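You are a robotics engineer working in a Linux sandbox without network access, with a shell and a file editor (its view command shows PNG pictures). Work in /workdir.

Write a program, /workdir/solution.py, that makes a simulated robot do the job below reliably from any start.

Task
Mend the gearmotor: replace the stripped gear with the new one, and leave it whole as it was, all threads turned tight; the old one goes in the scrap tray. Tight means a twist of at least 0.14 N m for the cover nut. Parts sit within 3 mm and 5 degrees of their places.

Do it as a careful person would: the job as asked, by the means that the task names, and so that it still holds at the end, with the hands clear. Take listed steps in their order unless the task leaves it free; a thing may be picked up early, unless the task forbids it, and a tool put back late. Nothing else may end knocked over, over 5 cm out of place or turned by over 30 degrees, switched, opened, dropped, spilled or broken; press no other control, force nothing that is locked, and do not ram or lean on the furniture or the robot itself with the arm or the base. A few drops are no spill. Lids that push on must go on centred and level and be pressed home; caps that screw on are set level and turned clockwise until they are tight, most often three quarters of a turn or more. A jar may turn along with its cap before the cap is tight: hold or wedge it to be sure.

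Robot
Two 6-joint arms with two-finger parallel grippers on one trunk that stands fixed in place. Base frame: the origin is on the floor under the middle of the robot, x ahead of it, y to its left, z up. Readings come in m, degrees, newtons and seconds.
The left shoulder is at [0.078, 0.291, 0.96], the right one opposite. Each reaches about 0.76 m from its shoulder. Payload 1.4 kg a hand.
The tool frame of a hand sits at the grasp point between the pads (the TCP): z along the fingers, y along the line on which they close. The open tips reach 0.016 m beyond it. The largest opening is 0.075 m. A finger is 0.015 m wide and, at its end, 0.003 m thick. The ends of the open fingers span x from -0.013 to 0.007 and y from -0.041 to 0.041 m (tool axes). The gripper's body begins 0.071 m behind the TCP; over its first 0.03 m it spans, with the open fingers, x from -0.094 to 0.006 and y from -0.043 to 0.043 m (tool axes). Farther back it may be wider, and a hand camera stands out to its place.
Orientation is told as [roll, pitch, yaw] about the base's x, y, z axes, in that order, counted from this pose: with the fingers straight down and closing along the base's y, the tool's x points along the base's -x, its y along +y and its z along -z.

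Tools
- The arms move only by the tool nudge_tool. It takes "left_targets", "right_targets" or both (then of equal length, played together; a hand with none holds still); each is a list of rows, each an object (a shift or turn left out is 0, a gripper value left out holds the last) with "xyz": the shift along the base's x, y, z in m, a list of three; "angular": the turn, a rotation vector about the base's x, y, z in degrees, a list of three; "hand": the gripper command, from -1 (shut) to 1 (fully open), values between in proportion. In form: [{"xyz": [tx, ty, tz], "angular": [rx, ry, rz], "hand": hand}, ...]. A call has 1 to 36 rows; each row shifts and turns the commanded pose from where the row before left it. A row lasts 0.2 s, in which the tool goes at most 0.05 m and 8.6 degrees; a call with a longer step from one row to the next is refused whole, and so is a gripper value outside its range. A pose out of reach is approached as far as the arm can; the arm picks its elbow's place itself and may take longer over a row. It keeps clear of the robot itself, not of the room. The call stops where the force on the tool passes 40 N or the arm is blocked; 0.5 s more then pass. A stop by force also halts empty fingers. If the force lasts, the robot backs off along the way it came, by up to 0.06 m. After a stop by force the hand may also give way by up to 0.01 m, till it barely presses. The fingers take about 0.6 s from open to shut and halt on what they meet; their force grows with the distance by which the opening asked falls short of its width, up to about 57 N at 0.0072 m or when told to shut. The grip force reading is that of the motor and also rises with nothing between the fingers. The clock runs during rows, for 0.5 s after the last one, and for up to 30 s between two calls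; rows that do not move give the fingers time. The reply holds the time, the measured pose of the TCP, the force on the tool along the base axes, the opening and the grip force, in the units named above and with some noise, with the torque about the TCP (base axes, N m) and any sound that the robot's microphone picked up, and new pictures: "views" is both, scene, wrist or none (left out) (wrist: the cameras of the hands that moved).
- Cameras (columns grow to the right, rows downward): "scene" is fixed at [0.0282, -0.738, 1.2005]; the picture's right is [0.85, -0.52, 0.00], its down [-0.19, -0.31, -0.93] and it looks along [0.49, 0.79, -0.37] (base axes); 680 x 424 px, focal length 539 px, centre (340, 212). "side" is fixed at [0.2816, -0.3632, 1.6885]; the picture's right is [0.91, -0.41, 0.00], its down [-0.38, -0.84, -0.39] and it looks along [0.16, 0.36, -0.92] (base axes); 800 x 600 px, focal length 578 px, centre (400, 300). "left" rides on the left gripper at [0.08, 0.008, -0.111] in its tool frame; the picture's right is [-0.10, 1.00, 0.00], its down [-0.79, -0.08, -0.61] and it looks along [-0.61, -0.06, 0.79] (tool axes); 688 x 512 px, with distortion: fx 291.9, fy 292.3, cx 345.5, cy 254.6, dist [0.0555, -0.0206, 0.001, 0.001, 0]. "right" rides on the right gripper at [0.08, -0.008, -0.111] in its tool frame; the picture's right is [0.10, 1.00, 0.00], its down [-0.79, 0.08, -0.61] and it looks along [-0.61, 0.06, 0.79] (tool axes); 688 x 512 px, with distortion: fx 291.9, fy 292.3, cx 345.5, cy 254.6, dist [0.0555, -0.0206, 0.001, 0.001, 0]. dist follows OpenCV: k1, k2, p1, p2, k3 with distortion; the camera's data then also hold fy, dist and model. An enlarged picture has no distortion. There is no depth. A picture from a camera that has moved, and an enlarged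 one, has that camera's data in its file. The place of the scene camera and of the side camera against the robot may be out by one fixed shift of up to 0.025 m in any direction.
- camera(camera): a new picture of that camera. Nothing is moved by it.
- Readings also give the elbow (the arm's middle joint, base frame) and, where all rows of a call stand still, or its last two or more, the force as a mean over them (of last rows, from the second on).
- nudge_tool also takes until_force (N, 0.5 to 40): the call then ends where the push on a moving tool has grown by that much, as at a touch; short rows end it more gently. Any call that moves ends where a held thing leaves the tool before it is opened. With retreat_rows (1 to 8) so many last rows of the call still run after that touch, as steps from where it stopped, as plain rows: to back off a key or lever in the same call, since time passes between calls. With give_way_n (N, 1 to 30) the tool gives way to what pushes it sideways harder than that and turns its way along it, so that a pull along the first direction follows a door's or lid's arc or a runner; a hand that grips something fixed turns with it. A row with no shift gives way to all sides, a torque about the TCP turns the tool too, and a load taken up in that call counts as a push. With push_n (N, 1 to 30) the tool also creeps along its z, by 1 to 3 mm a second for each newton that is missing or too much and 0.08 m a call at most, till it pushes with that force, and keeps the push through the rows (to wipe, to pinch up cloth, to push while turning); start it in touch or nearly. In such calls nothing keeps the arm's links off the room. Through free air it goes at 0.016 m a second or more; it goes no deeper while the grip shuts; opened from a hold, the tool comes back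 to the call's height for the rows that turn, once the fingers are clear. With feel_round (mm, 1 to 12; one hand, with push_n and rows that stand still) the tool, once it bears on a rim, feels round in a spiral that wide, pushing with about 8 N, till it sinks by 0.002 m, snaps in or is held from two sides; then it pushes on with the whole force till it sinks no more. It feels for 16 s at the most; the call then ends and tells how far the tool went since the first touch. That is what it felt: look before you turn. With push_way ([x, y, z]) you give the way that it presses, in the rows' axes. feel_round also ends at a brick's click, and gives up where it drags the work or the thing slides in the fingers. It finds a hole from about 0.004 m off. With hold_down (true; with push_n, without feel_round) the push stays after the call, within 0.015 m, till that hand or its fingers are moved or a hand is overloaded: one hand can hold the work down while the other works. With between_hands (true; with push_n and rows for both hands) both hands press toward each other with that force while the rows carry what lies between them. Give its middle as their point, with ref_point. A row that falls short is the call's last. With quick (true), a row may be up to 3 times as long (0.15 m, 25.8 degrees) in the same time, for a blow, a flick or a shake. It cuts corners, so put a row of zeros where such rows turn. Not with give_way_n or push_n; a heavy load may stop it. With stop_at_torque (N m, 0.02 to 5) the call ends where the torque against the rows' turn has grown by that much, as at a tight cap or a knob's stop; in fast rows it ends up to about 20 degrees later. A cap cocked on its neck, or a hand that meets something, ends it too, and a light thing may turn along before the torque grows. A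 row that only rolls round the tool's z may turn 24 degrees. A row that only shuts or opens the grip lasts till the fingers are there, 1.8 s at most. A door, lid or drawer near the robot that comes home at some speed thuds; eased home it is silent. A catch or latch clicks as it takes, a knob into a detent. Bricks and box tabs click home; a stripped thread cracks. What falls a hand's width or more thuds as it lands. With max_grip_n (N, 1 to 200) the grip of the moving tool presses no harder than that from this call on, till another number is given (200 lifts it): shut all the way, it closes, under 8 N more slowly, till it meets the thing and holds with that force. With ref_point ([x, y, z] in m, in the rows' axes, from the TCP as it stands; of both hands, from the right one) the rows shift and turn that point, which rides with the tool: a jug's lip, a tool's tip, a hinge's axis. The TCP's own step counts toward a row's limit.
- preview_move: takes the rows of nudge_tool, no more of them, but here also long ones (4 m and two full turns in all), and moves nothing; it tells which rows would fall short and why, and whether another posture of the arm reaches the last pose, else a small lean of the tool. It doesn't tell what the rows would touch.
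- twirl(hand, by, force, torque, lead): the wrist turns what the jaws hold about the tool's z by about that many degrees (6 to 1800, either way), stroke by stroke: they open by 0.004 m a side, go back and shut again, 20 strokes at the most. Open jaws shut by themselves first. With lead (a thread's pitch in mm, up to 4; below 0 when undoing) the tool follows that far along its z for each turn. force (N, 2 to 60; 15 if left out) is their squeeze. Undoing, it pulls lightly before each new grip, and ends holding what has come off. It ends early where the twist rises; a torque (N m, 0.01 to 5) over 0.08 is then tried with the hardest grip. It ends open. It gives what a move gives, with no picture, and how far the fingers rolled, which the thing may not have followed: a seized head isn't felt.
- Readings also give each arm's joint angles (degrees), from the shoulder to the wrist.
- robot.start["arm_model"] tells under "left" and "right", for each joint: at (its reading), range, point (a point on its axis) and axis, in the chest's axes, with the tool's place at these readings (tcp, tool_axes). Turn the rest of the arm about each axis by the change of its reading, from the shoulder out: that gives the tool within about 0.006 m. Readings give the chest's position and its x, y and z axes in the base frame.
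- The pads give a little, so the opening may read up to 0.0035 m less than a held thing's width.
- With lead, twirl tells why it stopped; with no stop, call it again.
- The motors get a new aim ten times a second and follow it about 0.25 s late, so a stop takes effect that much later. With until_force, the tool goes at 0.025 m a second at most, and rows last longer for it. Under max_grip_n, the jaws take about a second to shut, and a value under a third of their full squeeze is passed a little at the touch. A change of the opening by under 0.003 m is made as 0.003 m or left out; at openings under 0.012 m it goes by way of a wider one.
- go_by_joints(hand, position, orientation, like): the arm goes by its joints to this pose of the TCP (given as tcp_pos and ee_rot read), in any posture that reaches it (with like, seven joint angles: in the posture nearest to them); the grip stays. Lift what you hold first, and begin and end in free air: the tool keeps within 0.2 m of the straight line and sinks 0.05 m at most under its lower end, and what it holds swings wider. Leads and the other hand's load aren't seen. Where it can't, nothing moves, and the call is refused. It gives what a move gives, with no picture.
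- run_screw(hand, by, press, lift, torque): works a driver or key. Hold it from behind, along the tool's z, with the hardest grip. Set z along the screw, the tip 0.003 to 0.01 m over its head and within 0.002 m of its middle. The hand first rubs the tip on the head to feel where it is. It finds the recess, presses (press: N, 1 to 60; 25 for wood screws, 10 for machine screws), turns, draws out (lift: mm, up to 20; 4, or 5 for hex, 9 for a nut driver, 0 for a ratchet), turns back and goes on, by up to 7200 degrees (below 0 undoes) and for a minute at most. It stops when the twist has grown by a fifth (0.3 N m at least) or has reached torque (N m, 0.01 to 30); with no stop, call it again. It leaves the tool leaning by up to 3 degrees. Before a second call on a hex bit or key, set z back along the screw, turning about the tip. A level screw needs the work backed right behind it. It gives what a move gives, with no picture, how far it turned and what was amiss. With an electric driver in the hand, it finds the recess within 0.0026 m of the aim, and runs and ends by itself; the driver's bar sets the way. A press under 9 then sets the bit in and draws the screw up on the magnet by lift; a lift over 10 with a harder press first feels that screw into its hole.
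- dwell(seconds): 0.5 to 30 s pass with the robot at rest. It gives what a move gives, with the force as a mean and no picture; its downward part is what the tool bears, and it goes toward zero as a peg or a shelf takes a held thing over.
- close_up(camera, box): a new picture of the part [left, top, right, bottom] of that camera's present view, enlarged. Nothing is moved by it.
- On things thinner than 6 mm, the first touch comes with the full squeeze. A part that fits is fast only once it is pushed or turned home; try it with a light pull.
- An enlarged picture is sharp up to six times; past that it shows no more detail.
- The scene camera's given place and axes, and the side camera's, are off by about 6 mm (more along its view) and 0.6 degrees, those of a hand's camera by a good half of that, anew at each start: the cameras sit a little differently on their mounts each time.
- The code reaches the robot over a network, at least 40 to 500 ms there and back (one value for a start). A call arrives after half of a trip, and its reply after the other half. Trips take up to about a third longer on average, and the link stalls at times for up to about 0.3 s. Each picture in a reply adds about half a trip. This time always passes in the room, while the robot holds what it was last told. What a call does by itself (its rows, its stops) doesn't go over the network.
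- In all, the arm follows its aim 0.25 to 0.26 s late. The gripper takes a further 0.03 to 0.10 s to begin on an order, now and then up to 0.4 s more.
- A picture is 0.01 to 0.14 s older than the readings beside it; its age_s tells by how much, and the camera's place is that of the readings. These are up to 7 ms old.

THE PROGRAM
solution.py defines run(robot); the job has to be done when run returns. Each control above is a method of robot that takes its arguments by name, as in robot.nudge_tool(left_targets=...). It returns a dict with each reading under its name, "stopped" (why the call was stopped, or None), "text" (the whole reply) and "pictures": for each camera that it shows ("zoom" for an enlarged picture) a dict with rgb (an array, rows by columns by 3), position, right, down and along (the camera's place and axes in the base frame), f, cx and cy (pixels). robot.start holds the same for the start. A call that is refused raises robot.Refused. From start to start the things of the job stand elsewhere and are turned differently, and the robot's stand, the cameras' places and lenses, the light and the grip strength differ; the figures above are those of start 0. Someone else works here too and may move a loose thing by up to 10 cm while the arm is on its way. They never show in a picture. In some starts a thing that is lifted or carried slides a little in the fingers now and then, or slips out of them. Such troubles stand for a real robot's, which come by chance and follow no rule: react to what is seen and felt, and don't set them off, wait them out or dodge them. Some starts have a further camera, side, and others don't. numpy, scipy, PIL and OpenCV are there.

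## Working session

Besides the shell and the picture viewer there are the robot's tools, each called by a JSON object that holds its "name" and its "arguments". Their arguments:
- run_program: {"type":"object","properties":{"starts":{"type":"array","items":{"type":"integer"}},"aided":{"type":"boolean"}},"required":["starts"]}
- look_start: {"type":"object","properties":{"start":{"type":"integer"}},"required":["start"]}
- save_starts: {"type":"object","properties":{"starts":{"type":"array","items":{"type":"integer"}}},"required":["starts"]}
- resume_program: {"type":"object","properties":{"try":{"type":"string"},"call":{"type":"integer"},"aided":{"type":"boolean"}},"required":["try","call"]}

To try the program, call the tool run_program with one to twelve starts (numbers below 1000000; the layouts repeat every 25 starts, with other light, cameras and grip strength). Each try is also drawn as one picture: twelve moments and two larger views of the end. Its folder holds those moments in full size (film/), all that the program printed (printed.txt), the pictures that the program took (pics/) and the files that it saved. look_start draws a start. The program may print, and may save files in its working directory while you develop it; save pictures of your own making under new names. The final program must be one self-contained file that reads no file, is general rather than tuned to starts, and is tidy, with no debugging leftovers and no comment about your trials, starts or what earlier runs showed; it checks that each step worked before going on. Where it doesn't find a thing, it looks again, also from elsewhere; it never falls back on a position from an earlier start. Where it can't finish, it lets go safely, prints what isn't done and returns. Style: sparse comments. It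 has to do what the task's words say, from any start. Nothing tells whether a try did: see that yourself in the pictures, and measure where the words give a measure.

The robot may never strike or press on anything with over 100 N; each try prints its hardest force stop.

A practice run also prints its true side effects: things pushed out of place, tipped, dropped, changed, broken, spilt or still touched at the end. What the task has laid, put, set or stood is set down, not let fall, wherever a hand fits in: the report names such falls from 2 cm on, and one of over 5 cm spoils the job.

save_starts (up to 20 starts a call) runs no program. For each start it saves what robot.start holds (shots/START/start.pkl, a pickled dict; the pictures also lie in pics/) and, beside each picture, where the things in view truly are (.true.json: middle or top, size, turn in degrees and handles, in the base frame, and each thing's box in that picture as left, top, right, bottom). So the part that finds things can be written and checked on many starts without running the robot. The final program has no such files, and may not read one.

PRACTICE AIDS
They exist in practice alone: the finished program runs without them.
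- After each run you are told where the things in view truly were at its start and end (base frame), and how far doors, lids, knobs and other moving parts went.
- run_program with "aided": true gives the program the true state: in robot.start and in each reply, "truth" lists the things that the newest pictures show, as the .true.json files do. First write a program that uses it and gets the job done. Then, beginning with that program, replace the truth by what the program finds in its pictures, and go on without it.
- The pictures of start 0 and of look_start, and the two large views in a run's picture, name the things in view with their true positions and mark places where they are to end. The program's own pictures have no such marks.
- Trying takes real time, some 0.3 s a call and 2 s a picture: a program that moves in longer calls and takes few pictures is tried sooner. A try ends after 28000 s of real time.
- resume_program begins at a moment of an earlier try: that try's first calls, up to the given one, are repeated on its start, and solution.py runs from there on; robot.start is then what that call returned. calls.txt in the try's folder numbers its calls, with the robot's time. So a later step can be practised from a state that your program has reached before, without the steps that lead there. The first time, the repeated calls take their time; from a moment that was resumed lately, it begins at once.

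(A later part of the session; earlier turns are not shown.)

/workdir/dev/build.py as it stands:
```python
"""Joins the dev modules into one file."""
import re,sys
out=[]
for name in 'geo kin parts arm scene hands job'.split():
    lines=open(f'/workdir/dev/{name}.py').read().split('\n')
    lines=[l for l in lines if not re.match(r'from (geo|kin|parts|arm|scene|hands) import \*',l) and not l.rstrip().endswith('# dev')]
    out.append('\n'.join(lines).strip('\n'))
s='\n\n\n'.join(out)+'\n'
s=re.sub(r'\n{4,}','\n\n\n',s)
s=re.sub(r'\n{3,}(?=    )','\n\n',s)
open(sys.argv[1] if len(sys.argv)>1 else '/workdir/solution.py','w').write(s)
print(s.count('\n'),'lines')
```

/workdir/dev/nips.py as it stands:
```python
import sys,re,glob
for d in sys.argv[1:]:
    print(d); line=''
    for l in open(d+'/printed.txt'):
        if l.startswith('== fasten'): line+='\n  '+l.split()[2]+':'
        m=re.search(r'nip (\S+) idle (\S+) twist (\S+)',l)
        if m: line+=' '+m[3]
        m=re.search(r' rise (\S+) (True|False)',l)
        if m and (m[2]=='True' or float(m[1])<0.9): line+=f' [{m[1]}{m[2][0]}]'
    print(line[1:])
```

```bash
cd /workdir; python dev/build.py; for d in $(ls -d runs/046*); do python dev/nips.py $d | grep -v ":$"; grep -h "RES\|Error\|DONE\|Trouble" $d/printed.txt | cut -c1-200 | awk '/RES (left|met)/{printf "%s-%s:%s ",$2,$3,$6; next} {print}'; done
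```

```text
1821 lines
runs/046_start250
  first: [0.60F] [0.10F] [0.10T] 0.16 0.23 0.21 0.33
  second: [0.73F] [0.41F] [0.09F] [0.09T] 0.15 0.02 0.06 0.29 0.25
  first: 0.14 0.17 0.14 0.11 0.22 0.26
  second: 0.09 0.16 0.13 0.10 0.05 0.11 0.12 0.11 0.12 0.21 0.14 0.19 0.01 0.05 0.12 0.20 0.16 0.21 0.19 0.26
  first: 0.22 0.34
met-first:-90.0 met-second:-90.0 Trouble: the new gear is not where it was.
Trouble: the new gear is not where it was.
Trouble: the new gear has shifted in the fingers.
left-first:-169.0 left-second:-152.0 met-first:-169.0 left-first:179.0 met-second:-152.0 left-second:135.0 met-first:179.0 left-first:173.0 RES done [True, True]
met-first:173.0 RES first nut undo idle -0.02 start 173.0 -0.22@175.0 -0.17@-179.0 -0.12@-174.0 -0.10@-169.0 -0.04@-164.0 -0.05@-159.0 0.00@-153.0 0.01@-148.0 -0.02@-143.0 -0.03@-138.0 end -138.0
met-second:135.0 RES second nut undo idle -0.02 start 135.0 -0.21@137.0 -0.20@138.0 -0.17@138.0 -0.10@139.0 0.01@139.0 -0.12@139.0 -0.23@139.0 -0.31@140.0 -0.20@141.0 -0.18@141.0 end 141.0
DONE
runs/046_start251
  first: [0.51F] [0.51T] 0.11 0.17 0.19 0.23 0.23
  second: [0.69F] [0.20F] [0.20T] 0.09 0.14 0.16 0.19 0.22 0.31
  first: 0.08 0.18 0.20 0.25
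  second: 0.32 0.33
met-first:-90.0 met-second:-90.0 left-first:-56.0 left-second:-70.0 met-first:-56.0 left-first:-64.0 met-second:-70.0 left-second:-77.0 RES done [True, True]
met-first:-64.0 RES first nut undo idle -0.03 start -64.0 -0.11@-61.0 -0.13@-57.0 -0.05@-51.0 -0.03@-46.0 -0.03@-41.0 -0.02@-36.0 0.03@-31.0 -0.01@-26.0 -0.00@-21.0 -0.00@-16.0 end -16.0
met-second:-77.0 RES second nut undo idle -0.03 start -77.0 -0.22@-74.0 -0.16@-69.0 -0.15@-63.0 -0.07@-58.0 -0.08@-53.0 0.02@-48.0 -0.03@-42.0 0.02@-37.0 -0.02@-32.0 -0.01@-26.0 end -26.0
DONE
runs/046_start253
  first: [0.69F] [0.20F] [0.20T] 0.18 0.20 0.22 0.19 0.16 0.25 0.30
  second: [0.86F] [0.57F] [0.28F] [0.28T] 0.08 0.10 0.16 0.15 0.20 0.27
  first: 0.26 0.33
met-first:-90.0 met-second:-90.0 Trouble: stopped in row 3 (left hand): the held thing left the tool; the commanded pose is now the measured one.
left-first:-174.0 left-second:-43.0 met-first:-174.0 left-first:-178.0 RES done [True, True]
met-first:-178.0 RES first nut undo idle -0.02 start -178.0 -0.23@-175.0 -0.22@-170.0 -0.17@-165.0 -0.15@-160.0 -0.11@-154.0 -0.07@-149.0 -0.04@-144.0 -0.07@-138.0 -0.04@-133.0 0.00@-128.0 end -128.0
met-second:-43.0 RES second nut undo idle -0.00 start -43.0 -0.08@-39.0 -0.06@-34.0 -0.05@-29.0 -0.04@-25.0 -0.03@-20.0 -0.02@-15.0 -0.04@-9.0 -0.01@-5.0 -0.05@0.0 -0.03@5.0 end 5.0
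DONE
runs/046_start254
  first: [0.51F] [0.51T] 0.07 0.13 0.13 0.17 0.19 0.21 0.29
  second: [0.60F] [0.10F] [0.10T] 0.16 0.17 0.22 0.19 0.19 0.21 0.28
  first: 0.20 0.27
met-first:-90.0 met-second:-90.0 Trouble: stopped in row 5 (left hand): the held thing left the tool; the commanded pose is now the measured one.
left-first:-58.0 left-second:-128.0 met-first:-58.0 left-first:-65.0 RES done [True, True]
met-first:-65.0 RES first nut undo idle -0.02 start -65.0 -0.15@-62.0 -0.11@-57.0 -0.09@-51.0 -0.03@-46.0 -0.00@-41.0 -0.01@-36.0 -0.03@-30.0 -0.00@-25.0 -0.01@-20.0 0.02@-15.0 end -15.0
met-second:-128.0 RES second nut undo idle -0.02 start -128.0 -0.22@-125.0 -0.18@-120.0 -0.13@-115.0 -0.10@-110.0 -0.14@-105.0 -0.05@-99.0 -0.01@-94.0 -0.03@-89.0 -0.02@-84.0 -0.03@-79.0 end -79.0
DONE
runs/046_start257
  first: [0.51F] [0.51T] 0.06 0.08 0.13 0.09 0.13 0.16 0.20 0.26
  second: [0.60F] [0.10F] [0.10T] 0.10 0.12 0.16 0.16 0.27 0.26
  first: 0.25 0.31
met-first:-90.0 met-second:-90.0 Trouble: the new gear is not where it was.
left-first:-61.0 left-second:-124.0 met-first:-61.0 left-first:-65.0 RES done [True, True]
met-first:-65.0 RES first nut undo idle -0.01 start -65.0 -0.25@-62.0 -0.17@-57.0 -0.18@-52.0 -0.08@-47.0 -0.09@-42.0 -0.07@-36.0 -0.05@-31.0 -0.02@-26.0 -0.02@-21.0 -0.02@-16.0 end -16.0
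met-second:-124.0 RES second nut undo idle 0.00 start -124.0 -0.12@-123.0 -0.22@-119.0 -0.14@-115.0 -0.10@-109.0 -0.11@-105.0 -0.07@-99.0 -0.07@-94.0 -0.03@-89.0 -0.03@-84.0 0.01@-78.0 end -78.0
DONE
runs/046_start258

met-first:-90.0 met-second:-90.0 Trouble: the left arm fell short.
Trouble: the left arm fell short.
Trouble: the left arm fell short.
Trouble: the left arm fell short.
Trouble: the left arm fell short.
Trouble: the left arm fell short.
Trouble: the left arm fell short.
Trouble: the left arm fell short.
Trouble: the left arm fell short.
Trouble: the left arm fell short.
Trouble: the left arm fell short.
Trouble: the left arm fell short.
runs/046_start260
  first: [0.51F] [0.51T] 0.11 0.20 0.19 0.24 0.32
  second: [0.51F] [0.00F] [0.00T] 0.14 0.17 0.21 0.13 0.09 0.17 0.22 0.27
  first: 0.21 0.15 0.12 0.18 0.22 0.30
  second: 0.17 0.23 0.29
met-first:-90.0 met-second:-90.0 left-first:-82.0 left-second:-70.0 met-first:-82.0 left-first:-94.0 met-second:-70.0 left-second:-74.0 RES done [True, True]
met-first:-94.0 RES first nut undo idle -0.01 start -94.0 -0.10@-94.0 -0.18@-91.0 -0.17@-87.0 -0.18@-81.0 -0.08@-76.0 -0.04@-71.0 -0.06@-65.0 -0.02@-60.0 -0.03@-55.0 -0.03@-50.0 end -50.0
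met-second:-74.0 RES second nut undo idle -0.01 start -74.0 -0.27@-72.0 -0.25@-67.0 -0.19@-61.0 -0.16@-57.0 -0.12@-51.0 -0.10@-46.0 -0.05@-40.0 -0.02@-35.0 -0.03@-30.0 -0.01@-25.0 end -25.0
DONE
runs/046_start261
  first: [0.69F] [0.20F] [0.20T] 0.18 0.16 0.22 0.20 0.19 0.16 0.20 0.25
  second: [0.81F] [0.47F] [0.12F] [0.12T] 0.18 0.11 0.22 0.23
  first: 0.15 0.39
met-first:-90.0 met-second:-90.0 left-first:-84.0 left-second:-98.0 met-first:-84.0 left-first:-85.0 RES done [True, True]
met-first:-85.0 RES first nut undo idle -0.01 start -85.0 -0.23@-82.0 -0.19@-76.0 -0.13@-71.0 -0.13@-66.0 -0.01@-61.0 -0.02@-55.0 -0.02@-50.0 -0.02@-45.0 -0.02@-40.0 -0.05@-35.0 end -35.0
met-second:-98.0 RES second nut undo idle -0.00 start -98.0 -0.21@-96.0 -0.15@-91.0 -0.18@-86.0 -0.09@-81.0 -0.14@-76.0 -0.14@-70.0 -0.09@-66.0 -0.07@-60.0 -0.02@-55.0 -0.03@-50.0 end -50.0
DONE
runs/046_start262
  first: [0.51F] [0.51T] 0.12 0.19 0.23 0.24
  second: [0.69F] [0.20F] [0.20T] 0.25 0.34
  first: 0.13 0.14 0.20 0.07 0.13 0.21 0.21 0.30
  second: 0.23 0.29
met-first:-90.0 met-second:-90.0 Trouble: stopped in row 8 (left hand): the held thing left the tool; the commanded pose is now the measured one.
left-first:-52.0 left-second:-166.0 met-first:-52.0 left-first:-73.0 met-second:-166.0 left-second:-167.0 RES done [True, True]
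met-first:-73.0 RES first nut undo idle -0.01 start -73.0 -0.28@-70.0 -0.20@-65.0 -0.16@-60.0 -0.11@-54.0 -0.07@-49.0 -0.04@-43.0 -0.04@-38.0 -0.05@-33.0 -0.07@-28.0 -0.02@-22.0 end -22.0
met-second:-167.0 RES second nut undo idle 0.00 start -167.0 -0.26@-164.0 -0.22@-159.0 -0.23@-154.0 -0.15@-149.0 -0.10@-143.0 -0.08@-138.0 -0.08@-132.0 -0.03@-127.0 -0.07@-122.0 -0.03@-117.0 end -117.0
DONE
runs/046_start264
  first: [0.87F] [0.40F] [0.40T] 0.15 0.17 0.20 0.29
  second: [0.87F] [0.56F] [0.24F] [0.24T] 0.16 0.15 0.26 0.22
  first: 0.16 0.19 0.23 0.19 0.17 0.19 0.29
  second: 0.23 0.31
met-first:-90.0 met-second:-90.0 Trouble: the fingers missed the second nut.
met-second:6.0 Trouble: the fingers missed the second nut.
met-second:146.0 Trouble: the fingers missed the second nut.
met-second:47.0 left-first:-154.0 left-second:169.0 met-first:-154.0 left-first:-170.0 met-second:169.0 left-second:163.0 RES done [True, True]
met-first:-170.0 RES first nut undo idle -0.00 start -170.0 -0.17@-167.0 -0.21@-161.0 -0.13@-156.0 -0.07@-151.0 -0.07@-145.0 -0.02@-140.0 -0.08@-135.0 -0.05@-130.0 -0.03@-125.0 -0.02@-120.0 end -120.0
met-second:163.0 RES second nut undo idle -0.03 start 163.0 -0.34@167.0 -0.16@171.0 -0.15@177.0 -0.12@-178.0 -0.09@-173.0 -0.11@-168.0 -0.06@-163.0 -0.03@-158.0 -0.05@-153.0 -0.01@-147.0 end -147.0
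DONE
runs/046_start265
  first: [0.69F] [0.20F] [0.20T] 0.11 0.12 0.17 0.13 0.21 0.22 0.26
  second: [0.86F] [0.57F] [0.28F] [-0.01F] [-0.01T] 0.08 0.11 0.15 0.14 0.21 0.18 0.24 0.25
  first: 0.28 0.30
met-first:-90.0 met-second:-90.0 Trouble: the fingers missed the second nut.
met-second:98.0 Trouble: the fingers missed the second nut.
met-second:108.0 Trouble: the fingers missed the second nut.
met-second:12.0 Trouble: the fingers missed the second nut.
met-second:147.0 Trouble: the fingers missed the second nut.
met-second:-67.0 left-first:-179.0 left-second:-112.0 met-first:-179.0 left-first:176.0 RES done [True, True]
met-first:176.0 RES first nut undo idle -0.03 start 176.0 -0.19@179.0 -0.15@-176.0 -0.16@-171.0 -0.13@-166.0 -0.08@-161.0 -0.03@-155.0 0.01@-150.0 -0.00@-145.0 -0.02@-140.0 -0.04@-134.0 end -134.0
met-second:-112.0 RES second nut undo idle -0.01 start -112.0 -0.20@-110.0 -0.17@-105.0 -0.21@-101.0 -0.15@-96.0 -0.09@-90.0 -0.11@-85.0 -0.12@-80.0 -0.08@-75.0 -0.07@-71.0 -0.03@-65.0 end -65.0
DONE
runs/046_start267
  first: [0.49F] [0.08F] [0.08T] 0.12 0.13 0.28 0.20
  second: [0.42F] [0.42T] 0.17 0.22 0.28
  first: 0.20 0.31
met-first:-135.0 met-second:-135.0 left-first:-49.0 left-second:-73.0 met-first:-49.0 left-first:-57.0 RES done [True, True]
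met-first:-57.0 RES first nut undo idle -0.01 start -57.0 -0.21@-56.0 -0.18@-51.0 -0.17@-47.0 -0.11@-41.0 -0.04@-36.0 -0.05@-31.0 -0.04@-26.0 -0.01@-21.0 0.00@-16.0 -0.05@-10.0 end -10.0
met-second:-73.0 RES second nut undo idle -0.02 start -73.0 -0.24@-70.0 -0.17@-65.0 -0.11@-60.0 -0.09@-54.0 -0.06@-49.0 -0.04@-44.0 -0.01@-39.0 -0.04@-34.0 -0.03@-29.0 -0.04@-23.0 end -23.0
DONE
```

```bash
cd /workdir; grep -n "nip\|== fasten\|stroke " runs/046_start250/printed.txt | tail -48 | cut -c1-170; grep -n "nip\|== fasten\|stroke " runs/046_start253/printed.txt | tail -24 | cut -c1-170
```

```text
544:  886.6 l    nip 8 idle 0.01 twist 0.16 [-96.59   1.88 103.93] w 18.3 F [ 1.  -0.2  0.4] T [0.1  0.04 0.17] 
545:  888.0 l    nip 3 idle 0.01 twist 0.23 [-97.9    2.31 103.96] w 18.3 F [ 0.1 -2.9  0.5] T [0.39 0.01 0.24] 
546:  889.4 l    nip -2 idle 0.01 twist 0.21 [-96.42   1.65 103.9 ] w 18.3 F [ 0.7 -0.9  0.4] T [0.15 0.06 0.22] 
547:  890.7 l    nip -7 idle 0.01 twist 0.33 [-95.62   1.33 103.63] w 18.3 F [-3.1 -0.4 -1.1] T [0.   0.   0.34] 
552:== fasten second nut at 894.3
565:   stroke right 30 -36 109
588: 1080.7 r    nip 61 idle 0.00 twist 0.15 [ 97.12   0.38 105.76] w 18.6 F [ 1.4 -0.2 -0.6] T [-0.03  0.    0.15] 
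589: 1082.1 r    nip 56 idle 0.00 twist 0.02 [ 97.03   0.49 105.84] w 18.6 F [ 0.3  1.  -0.1] T [ 0.02 -0.03  0.02] 
590: 1083.5 r    nip 51 idle 0.00 twist 0.06 [ 96.76   0.88 105.64] w 18.3 F [1.4 0.  0.5] T [-0.05 -0.04  0.06] 
591: 1085.0 r    nip 46 idle 0.00 twist 0.29 [ 96.78   0.89 105.49] w 18.3 F [-1.8 -1.5  0.4] T [0.05 0.07 0.29] 
592: 1086.4 r    nip 41 idle 0.00 twist 0.25 [ 96.89   1.08 105.78] w 18.3 F [2.2 0.3 0.1] T [0.04 0.05 0.25] 
597:== fasten first nut at 1089.9
602:   stroke left 10 -130 95
604: 1118.2 l    nip 8 idle 0.00 twist 0.14 [-96.6    1.65 105.72] w 18.6 F [ 0.7 -1.6  0.6] T [0.27 0.11 0.14] 
605: 1119.6 l    nip 3 idle 0.00 twist 0.17 [-96.8    1.81 105.64] w 18.6 F [ 1.4 -1.9  0. ] T [0.18 0.07 0.17] 
606: 1121.0 l    nip -2 idle 0.00 twist 0.14 [-96.4    1.97 105.35] w 18.6 F [-0.4 -0.9  0.6] T [0.15 0.09 0.14] 
607: 1122.3 l    nip -7 idle 0.00 twist 0.11 [-96.58   1.83 105.29] w 18.3 F [-0.9 -0.7 -0.4] T [0.12 0.09 0.11] 
608: 1123.7 l    nip -12 idle 0.00 twist 0.22 [-96.19   2.36 105.6 ] w 18.3 F [ 0.6 -2.4  0.6] T [0.15 0.06 0.22] 
609: 1125.1 l    nip -17 idle 0.00 twist 0.26 [-96.13   2.09 105.52] w 18.3 F [-1.8 -1.5 -0.4] T [0.09 0.03 0.26] 
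614:== fasten second nut at 1128.7
619:   stroke right 30 -36 109
621: 1157.5 r    nip 61 idle 0.04 twist 0.09 [ 98.06  -1.55 104.56] w 18.9 F [2.1 0.5 3.3] T [-0.03 -0.04  0.13] 
622: 1158.9 r    nip 56 idle 0.04 twist 0.16 [ 98.01  -1.62 104.72] w 18.9 F [ 0.3 -0.4  0.9] T [-0.05 -0.11  0.2 ] 
623: 1160.3 r    nip 51 idle 0.04 twist 0.13 [ 98.2   -1.38 104.79] w 18.9 F [ 2.2  0.5 -0.6] T [-0.04 -0.06  0.17] 
624: 1161.7 r    nip 46 idle 0.04 twist 0.10 [ 98.11  -1.44 104.72] w 18.9 F [1.2 0.7 0.5] T [0.03 0.05 0.14] 
625: 1163.1 r    nip 41 idle 0.04 twist 0.05 [ 97.99  -1.21 105.17] w 18.9 F [3.1 1.  0.5] T [-0.02  0.19  0.09] 
626: 1164.5 r    nip 36 idle 0.04 twist 0.11 [ 97.75  -1.55 104.78] w 18.9 F [ 1.1 -0.1 -0.3] T [-0.07  0.06  0.15] 
627: 1165.9 r    nip 31 idle 0.04 twist 0.12 [ 97.98  -1.53 104.83] w 18.9 F [0.4 0.5 0.2] T [-0.03 -0.06  0.16] 
628: 1167.3 r    nip 26 idle 0.04 twist 0.11 [ 98.01  -1.48 104.7 ] w 18.9 F [ 0.2  0.9 -0.6] T [-0.09  0.04  0.15] 
629: 1168.6 r    nip 21 idle 0.04 twist 0.12 [ 98.17  -1.7  104.43] w 18.9 F [-0.8 -0.7  0.1] T [-0.09 -0.02  0.16] 
630: 1170.0 r    nip 16 idle 0.04 twist 0.21 [ 97.99  -1.66 104.4 ] w 18.9 F [-0.4 -1.4  0.1] T [0.03 0.04 0.25] 
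631: 1171.4 r    nip 11 idle 0.04 twist 0.14 [ 98.26  -1.8  104.4 ] w 18.9 F [-1.9 -0.8  2.3] T [0.07 0.04 0.18] 
632: 1172.8 r    nip 6 idle 0.04 twist 0.19 [ 98.36  -2.42 104.37] w 18.9 F [-1.4 -1.7  0.1] T [0.02 0.03 0.23] 
633: 1174.1 r    nip 1 idle 0.04 twist 0.01 [ 98.67  -2.35 103.74] w 18.6 F [-1.3  0.1 -0.5] T [-0.25  0.09  0.05] 
634: 1175.5 r    nip -4 idle 0.04 twist 0.05 [ 98.67  -2.55 104.13] w 18.6 F [-0.7 -1.4  0.7] T [0.08 0.02 0.09] 
635: 1176.9 r    nip -9 idle 0.04 twist 0.12 [ 98.61  -2.77 103.94] w 18.3 F [-0.5 -0.2 -0.3] T [-0.11  0.11  0.16] 
636: 1178.3 r    nip -14 idle 0.04 twist 0.20 [ 98.51  -2.8  103.81] w 18.6 F [-1.  -1.5 -0.4] T [-0.02  0.01  0.24] 
637: 1179.7 r    nip -19 idle 0.04 twist 0.16 [ 98.68  -3.2  103.71] w 18.6 F [-0.7 -0.9 -1. ] T [-0.13  0.1   0.2 ] 
638: 1181.0 r    nip -24 idle 0.04 twist 0.21 [ 98.8   -3.16 103.33] w 18.6 F [-1.7 -1.9 -0.1] T [ 0.08 -0.03  0.25] 
639: 1182.4 r    nip -29 idle 0.04 twist 0.19 [ 98.87  -3.18 103.49] w 18.6 F [-0.9 -1.1 -0.1] T [-0.07  0.16  0.23] 
640: 1183.8 r    nip -34 idle 0.04 twist 0.26 [ 98.8   -3.28 103.34] w 18.6 F [ 0.8 -2.1 -0.2] T [0.02 0.09 0.3 ] 
645:== fasten first nut at 1187.3
650:   stroke left 10 -130 95
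652: 1215.5 l    nip 8 idle 0.00 twist 0.22 [-96.83   0.98 103.78] w 18.6 F [ 0.2 -2.9  1.3] T [ 0.26 -0.01  0.22] 
653: 1216.8 l    nip 3 idle 0.00 twist 0.34 [-96.53   0.98 103.7 ] w 18.6 F [-1.5 -0.9  0.1] T [0.26 0.03 0.34] 
658:== fasten second nut at 1220.3
664:   stroke left 10 -130 95
671:   stroke right 30 -36 109
703:  913.2 l    nip 17 idle 0.01 twist 0.18 [-97.28   1.55 104.58] w 18.7 F [ 0.4 -1.  -0.5] T [0.13 0.2  0.19] 
704:  914.5 l    nip 12 idle 0.01 twist 0.20 [-96.92   1.6  104.49] w 18.7 F [ 0.2 -1.1 -0.1] T [0.15 0.09 0.21] 
705:  915.9 l    nip 7 idle 0.01 twist 0.22 [-96.47   1.55 104.61] w 18.7 F [ 2.1 -0.8  0.3] T [0.17 0.07 0.23] 
706:  917.3 l    nip 2 idle 0.01 twist 0.19 [-96.52   1.45 104.53] w 18.6 F [ 0.3 -1.8 -0.2] T [0.08 0.12 0.2 ] 
707:  918.7 l    nip -3 idle 0.01 twist 0.16 [-96.27   1.19 104.63] w 18.4 F [ 0.  -1.1 -0.4] T [0.19 0.09 0.17] 
708:  920.0 l    nip -8 idle 0.01 twist 0.25 [-96.08   1.46 104.54] w 18.2 F [ 0.4 -0.5 -0.3] T [0.07 0.06 0.26] 
709:  921.4 l    nip -13 idle 0.01 twist 0.30 [-95.65   1.35 104.53] w 18.2 F [-0.4 -0.7 -0.5] T [0.13 0.03 0.31] 
714:== fasten second nut at 924.9
727:   stroke left 30 -95 35
751: 1097.7 l    nip -5 idle 0.01 twist 0.08 [ 97.94   0.17 104.42] w 18.2 F [ 0.6 -1.7  0.3] T [ 0.04 -0.03  0.09] 
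752: 1099.0 l    nip -10 idle 0.01 twist 0.10 [ 98.12   0.18 104.47] w 18.2 F [ 1.9 -0.8  0.5] T [-0.06 -0.07  0.11] 
753: 1100.4 l    nip -15 idle 0.01 twist 0.16 [ 97.98   0.33 104.1 ] w 18.2 F [ 0.3  0.2 -0.3] T [-0.12 -0.08  0.17] 
754: 1101.8 l    nip -20 idle 0.01 twist 0.15 [ 98.37   0.45 104.36] w 18.2 F [ 0.4 -1.   0.5] T [0.   0.   0.16] 
755: 1103.2 l    nip -25 idle 0.01 twist 0.20 [ 98.3    0.08 104.25] w 18.2 F [ 1.  -1.4  1.1] T [-0.03 -0.06  0.21] 
756: 1104.5 l    nip -30 idle 0.01 twist 0.27 [ 98.41  -0.05 104.2 ] w 18.2 F [-1.1 -0.5  0. ] T [-0.02  0.03  0.28] 
761:== fasten first nut at 1108.0
766:   stroke left 10 -118 102
768: 1131.3 l    nip 17 idle 0.02 twist 0.26 [-96.55   2.46 102.99] w 18.4 F [-0.4 -1.1  0.1] T [ 0.17 -0.02  0.28] 
769: 1132.7 l    nip 12 idle 0.02 twist 0.33 [-96.31   2.54 103.22] w 18.5 F [ 1.3 -1.   0.3] T [-0.05  0.12  0.35] 
774:== fasten second nut at 1136.2
776:== fasten first nut at 1136.2
778:== fasten second nut at 1136.2
784:   stroke left 10 -118 102
791:   stroke left 30 -95 35
```

```bash
cd /workdir; grep -n "STEP\|output gear\|follow:\|Trouble" runs/046_start258/printed.txt | cut -c1-260 | sed -n '1,16p;24,50p'
```

```text
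207:STEP 0 call 54
234:STEP 1 call 98
260:STEP 2 call 141
274:STEP 3 call 162
275:== remove output gear at 348.2
276:   choose output gear l0:1.82 l10:1.94 l20:1.89 l30:1.84 l40:1.79
277:   choose output gear r20:1.82 r30:1.84 r40:1.73
278:   choose output gear l0:1.82 l10:1.94 l20:1.89 l30:1.84 l40:1.79
279:   choose output gear r20:1.82 r30:1.84 r40:1.73
282:  361.6 l at output gear [ 51.25   0.02 102.07] w 16.4 F [-3.   1.2  0.7] T [-0.02  0.01  0.  ] 
288:STEP 4 call 181
302:STEP 5 call 200
316:STEP 6 call 219
330:STEP 7 call 238
360:STEP 8 call 260
391:STEP 9 call 301
451:   follow: ['time: 682.3', "left hand out of reach, approached as far as the arm can: row 5 (row 5: the arm would meet the robot's body; short by 0.007 m and 0.0 degrees)", "left joints allow a turn about the tool's z of: [100.0, 0.0]"] q [-52.3    8.44 13
452:Trouble: the left arm fell short.
453:   choose output gear l0:1.79 l10:1.70 l20:1.65 l30:1.84 l40:1.55 r20:1.09 r30:1.24 r40:1.38
454:   choose output gear l0:1.79 l10:1.94 l20:1.89 l30:1.84 l40:1.79 r20:1.82 r30:1.84 r40:1.73
456:   sight output gear met 0.79 d [ 0.18 -0.04  0.2  -0.04 -0.07 -0.  ]
458:   follow: ['time: 691.6', "left hand out of reach, approached as far as the arm can: row 4 (row 4: the arm would meet the robot's body; short by 0.006 m and 0.0 degrees)", "left joints allow a turn about the tool's z of: [100.0, 0.0]"] q [-52.44   8.08 13
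459:Trouble: the left arm fell short.
460:   choose output gear l0:1.79 l10:1.70 l20:1.65 l30:1.84 l40:1.55 r20:1.09 r30:1.24 r40:1.38
461:   choose output gear l0:1.79 l10:1.94 l20:1.89 l30:1.84 l40:1.79 r20:1.82 r30:1.84 r40:1.73
463:   sight output gear met 0.81 d [-0.21 -0.03  0.13  0.01  0.02  0.  ]
465:   follow: ['time: 700.8', "left hand out of reach, approached as far as the arm can: row 4 (row 4: the arm would meet the robot's body; short by 0.007 m and 0.0 degrees)", "left joints allow a turn about the tool's z of: [100.0, 0.0]"] q [-52.58   8.   13
466:Trouble: the left arm fell short.
467:   choose output gear l0:1.79 l10:1.70 l20:1.65 l30:1.84 l40:1.55 r20:1.09 r30:1.24 r40:1.38
468:   choose output gear l0:1.79 l10:1.94 l20:1.89 l30:1.84 l40:1.79 r20:1.82 r30:1.84 r40:1.73
470:   sight output gear met 0.82 d [-0.02 -0.11  0.12 -0.14  0.06  0.  ]
472:   follow: ['time: 710.1', "left hand out of reach, approached as far as the arm can: row 4 (row 4: the arm would meet the robot's body; short by 0.007 m and 0.0 degrees)", "left joints allow a turn about the tool's z of: [100.0, 0.0]"] q [-52.44   8.08 13
473:Trouble: the left arm fell short.
474:   choose output gear l0:1.79 l10:1.70 l20:1.65 l30:1.84 l40:1.55 r20:1.09 r30:1.24 r40:1.38
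475:   choose output gear l0:1.79 l10:1.94 l20:1.89 l30:1.84 l40:1.79 r20:1.82 r30:1.84 r40:1.73
477:   sight output gear met 0.81 d [-0.05 -0.02  0.13  0.02 -0.04 -0.  ]
479:   follow: ['time: 719.3', "left hand out of reach, approached as far as the arm can: row 4 (row 4: the arm would meet the robot's body; short by 0.007 m and 0.0 degrees)", "left joints allow a turn about the tool's z of: [100.0, 0.0]"] q [-52.31   8.1  13
480:Trouble: the left arm fell short.
481:   choose output gear l0:1.79 l10:1.70 l20:1.65 l30:1.84 l40:1.55 r20:1.09 r30:1.24 r40:1.38
482:   choose output gear l0:1.79 l10:1.94 l20:1.89 l30:1.84 l40:1.79 r20:1.82 r30:1.84 r40:1.73
484:   sight output gear met 0.81 d [-0.08 -0.08  0.04  0.03 -0.06 -0.  ]
486:   follow: ['time: 728.4', "left hand out of reach, approached as far as the arm can: row 4 (row 4: the arm would meet the robot's body; short by 0.007 m and 0.0 degrees)", "left joints allow a turn about the tool's z of: [100.0, 0.0]"] q [-52.01   7.9  13
487:Trouble: the left arm fell short.
```

```bash
cd /workdir; awk '/STEP 1 /,/STEP 2 /' runs/046_start265/printed.txt | grep -v "sight\|colour" | cut -c1-170 | head -90
```

```text
STEP 1 call 92
== remove second nut at 171.2
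   choose second nut l30:0.30 l40:0.35
   choose second nut r20:-0.15 r30:0.40 r40:0.45
   choose second nut l30:0.30 l40:0.35
   choose second nut r20:-0.15 r30:0.40 r40:0.45
   fix left True  0.89 maha 3.3 dtool [ 0.41  2.75 -3.02] [0.47 0.26 0.25] [-35.  36.  86.  16.  89.  -1.]
   fix left True  0.83 maha 5.5 dtool [ 0.24  1.49 -2.39] [-0.18  0.14 -0.1 ] [-44.  57.  44.  63. 128. -69.]
   fix left True  0.81 maha 1.6 dtool [-0.55  0.47 -1.12] [0.12 0.14 0.01] [-27.  60.  39.  66.  52.  68.]
   stroke left 40 -100 30
RES met second nut at -90.0
  196.9 l rise 0.29 [ 98.36  -0.34 107.9 ] w 18.5 F [-1.9  2.3  0. ] T [-0.07 -0.05 -0.04] 
  204.8 l rise 0.58 [ 98.83  -0.66 109.86] w 18.2 F [-2.   0.8 -0.1] T [ 0.13  0.05 -0.01] 
  212.7 l rise 0.87 [ 98.79  -1.52 110.78] w 18.2 F [-1.1  1.9  0.2] T [ 0.12  0.09 -0.04] 
  220.6 l rise 1.16 [ 98.53  -0.96 111.2 ] w 18.2 F [-2.6  2.8 -0.1] T [ 0.15  0.05 -0.02] 
  228.6 l rise 1.44 [ 98.15  -0.28 111.23] w 18.5 F [-1.6  0.9 -0.5] T [ 0.11  0.04 -0.07] 
  236.6 l rise 1.73 [ 98.16  -0.78 112.57] w 18.2 F [-2.   2.9 -0.2] T [0.01 0.   0.  ] 
  244.4 l rise 2.02 [ 98.66  -0.77 112.87] w 18.2 F [-3.7  4.1  0.3] T [-0.01  0.   -0.03] 
Trouble: the fingers missed the second nut.
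   fix left True  0.76 maha 1.1 dtool [ 0.09  0.79 -1.55] [0.2  0.09 0.08] [-39.  45.  54.  55.  91.  71.]
   choose second nut l30:0.30 l40:0.35
   choose second nut r20:-0.15 r30:0.40 r40:0.45
   choose second nut l30:0.30 l40:0.35
   choose second nut r20:-0.15 r30:0.40 r40:0.45
   fix left True  0.87 maha 0.8 dtool [-1.05 -0.14 -1.99] [ 0.13  0.27 -0.1 ] [-36.  35.  87.  16.  90.  -0.]
   fix left True  0.85 maha 1.6 dtool [ 0.34  1.22 -1.67] [0.08 0.17 0.02] [-44.  58.  42.  64. 128. -69.]
   fix left True  0.79 maha 1.3 dtool [-0.33  0.17 -0.66] [ 0.05  0.08 -0.01] [-27.  58.  42.  65.  52.  68.]
   stroke left 40 -100 30
RES met second nut at 98.0
  283.7 l rise 2.82 [ 98.6   -0.35 109.3 ] w 18.2 F [-0.2  0.9 -0.1] T [ 0.16  0.08 -0.04] 
  291.6 l rise 3.11 [ 98.25  -0.6  112.11] w 18.2 F [-1.   2.1  0.3] T [ 0.1   0.04 -0.03] 
  299.4 l rise 3.40 [ 98.49  -0.96 112.71] w 18.2 F [-2.   2.3  1.1] T [-0.07 -0.04 -0.03] 
Trouble: the fingers missed the second nut.
   fix left True  0.74 maha 0.9 dtool [ 0.06  0.56 -0.85] [0.15 0.02 0.06] [-39.  45.  53.  55.  92.  71.]
   choose second nut l30:0.30 l40:0.35
   choose second nut r20:-0.15 r30:0.40 r40:0.45
   choose second nut l30:0.30 l40:0.35
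   choose second nut r20:-0.15 r30:0.40 r40:0.45
   fix left True  0.88 maha 0.7 dtool [-1.07 -0.06 -1.92] [ 0.15  0.25 -0.11] [-36.  35.  86.  17.  90.  -0.]
   fix left True  0.83 maha 1.4 dtool [ 0.54  1.33 -1.34] [0.09 0.14 0.08] [-44.  58.  42.  64. 128. -69.]
   fix left True  0.82 maha 1.3 dtool [-0.36  0.14 -0.62] [ 0.05  0.07 -0.03] [-27.  60.  39.  66.  52.  68.]
   stroke left 40 -100 30
RES met second nut at 108.0
  334.4 l rise 3.82 [100.17  -2.29 112.45] w 18.2 F [-4.   4.7 -0.4] T [-0.11 -0.03 -0.04] 
  342.2 l rise 4.11 [ 98.27  -0.51 114.19] w 18.2 F [-3.9  4.8 -0.1] T [-0.07 -0.09 -0.04] 
  343.5 l pulled, rose by 1.6 [ 99.09  -1.52 115.76] w 18.2 F [ 0.1  0.6 -4.1] T [-0.04  0.01 -0.03] 
Trouble: the fingers missed the second nut.
   fix left True  0.74 maha 0.8 dtool [ 0.33  0.56 -0.62] [ 0.1  -0.02  0.12] [-39.  45.  53.  56.  91.  71.]
   choose second nut l30:0.30 l40:0.35
   choose second nut r20:-0.15 r30:0.40 r40:0.45
   choose second nut l30:0.30 l40:0.35
   choose second nut r20:-0.15 r30:0.40 r40:0.45
   fix left True  0.9 maha 0.6 dtool [-1.   -0.07 -1.6 ] [ 0.14  0.22 -0.12] [-36.  35.  86.  17.  90.  -1.]
   fix left True  0.84 maha 0.9 dtool [ 0.4   0.87 -1.12] [0.07 0.09 0.05] [-44.  58.  43.  64. 129. -69.]
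   fix left True  0.82 maha 1.1 dtool [-0.31  0.03 -0.23] [ 0.01  0.05 -0.02] [-27.  58.  42.  65.  52.  68.]
   stroke left 40 -100 30
RES met second nut at 12.0
  380.8 l rise 3.93 [ 99.63  -1.46 113.62] w 18.2 F [ 2.  -3.3  0.8] T [0.05 0.08 0.  ] 
Trouble: the fingers missed the second nut.
   fix left True  0.76 maha 0.5 dtool [ 0.22  0.36 -0.43] [ 0.09 -0.03  0.05] [-39.  45.  53.  55.  91.  71.]
   choose second nut l30:0.30 l40:0.35
   choose second nut r20:-0.15 r30:0.40 r40:0.45
   choose second nut l30:0.30 l40:0.35
   choose second nut r20:-0.15 r30:0.40 r40:0.45
   fix left True  0.87 maha 0.5 dtool [-0.85 -0.07 -1.37] [ 0.12  0.18 -0.11] [-36.  35.  87.  16.  90.  -0.]
   fix left True  0.81 maha 0.7 dtool [ 0.66  0.92 -0.75] [0.1  0.01 0.06] [-44.  58.  41.  65. 129. -70.]
   fix left True  0.8 maha 1.6 dtool [-0.22 -0.05 -0.68] [ 0.    0.04 -0.05] [-27.  59.  40.  66.  52.  68.]
   stroke left 40 -100 30
RES met second nut at 147.0
  416.0 l rise 4.49 [ 98.91  -0.72 113.37] w 18.2 F [-3.   4.6 -0.5] T [ 0.13  0.1  -0.06] 
  417.2 l pulled, rose by 1.4 [ 98.49  -0.36 114.82] w 18.2 F [-0.1  1.  -4.7] T [-0.07 -0.06 -0.05] 
Trouble: the fingers missed the second nut.
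   fix left True  0.68 maha 0.6 dtool [ 0.18  0.57 -0.39] [ 0.1  -0.    0.11] [-39.  45.  53.  56.  91.  71.]
   choose second nut l30:0.30 l40:0.35
   choose second nut r20:-0.15 r30:0.40 r40:0.45
   choose second nut l30:0.30 l40:0.35
   choose second nut r20:-0.15 r30:0.40 r40:0.45
   fix left True  0.89 maha 0.4 dtool [-0.92 -0.14 -1.09] [ 0.1   0.17 -0.12] [-36.  35.  86.  16.  90.  -0.]
   fix left True  0.81 maha 0.5 dtool [ 0.42  0.9  -0.68] [0.09 0.05 0.07] [-44.  59.  41.  65. 129. -70.]
   fix left True  0.84 maha 1.0 dtool [ 0.08 -0.01 -0.01] [-0.01 -0.05 -0.02] [-27.  58.  42.  64.  52.  68.]
   stroke left 40 -100 30
RES met second nut at -67.0
  457.3 l rise 4.54 [ 96.98   1.43 112.1 ] w 18.8 F [-2.6  4.4  0. ] T [ 0.09  0.01 -0.07] 
  458.5 l pulled, rose by 1.7 [ 99.03  -0.27 113.8 ] w 18.5 F [ 2.6 -1.7 -3.2] T [-0.05 -0.06 -0.05] 
  467.3 l rise 4.80 [ 99.53  -0.21 115.45] w 18.2 F [ 2.8 -3.8  2.6] T [ 0.14  0.16 -0.05] 
  468.8 l pulled, rose by 0.7 [ 98.86   0.13 116.17] w 18.2 F [ 3.1 -3.2 -3.3] T [-0.05  0.   -0.02] 
  477.2 l rise 4.80 [ 98.97   0.19 113.76] w 18.5 F [-3.4  3.6  0.5] T [-0.01  0.03 -0.01] 
  478.5 l pulled, rose by 12.6 [ 97.85   0.25 126.39] w 18.5 F [1.1 0.3 0.3] T [0.02 0.01 0.  ] 
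   fix left True  0.78 maha 1.6 dtool [-1.17  0.84 -1.  ] [ 0.25  0.3  -0.12] [-52.  48.  63.  40. 120. -44.]
   bare 0.62 0 of 69
```

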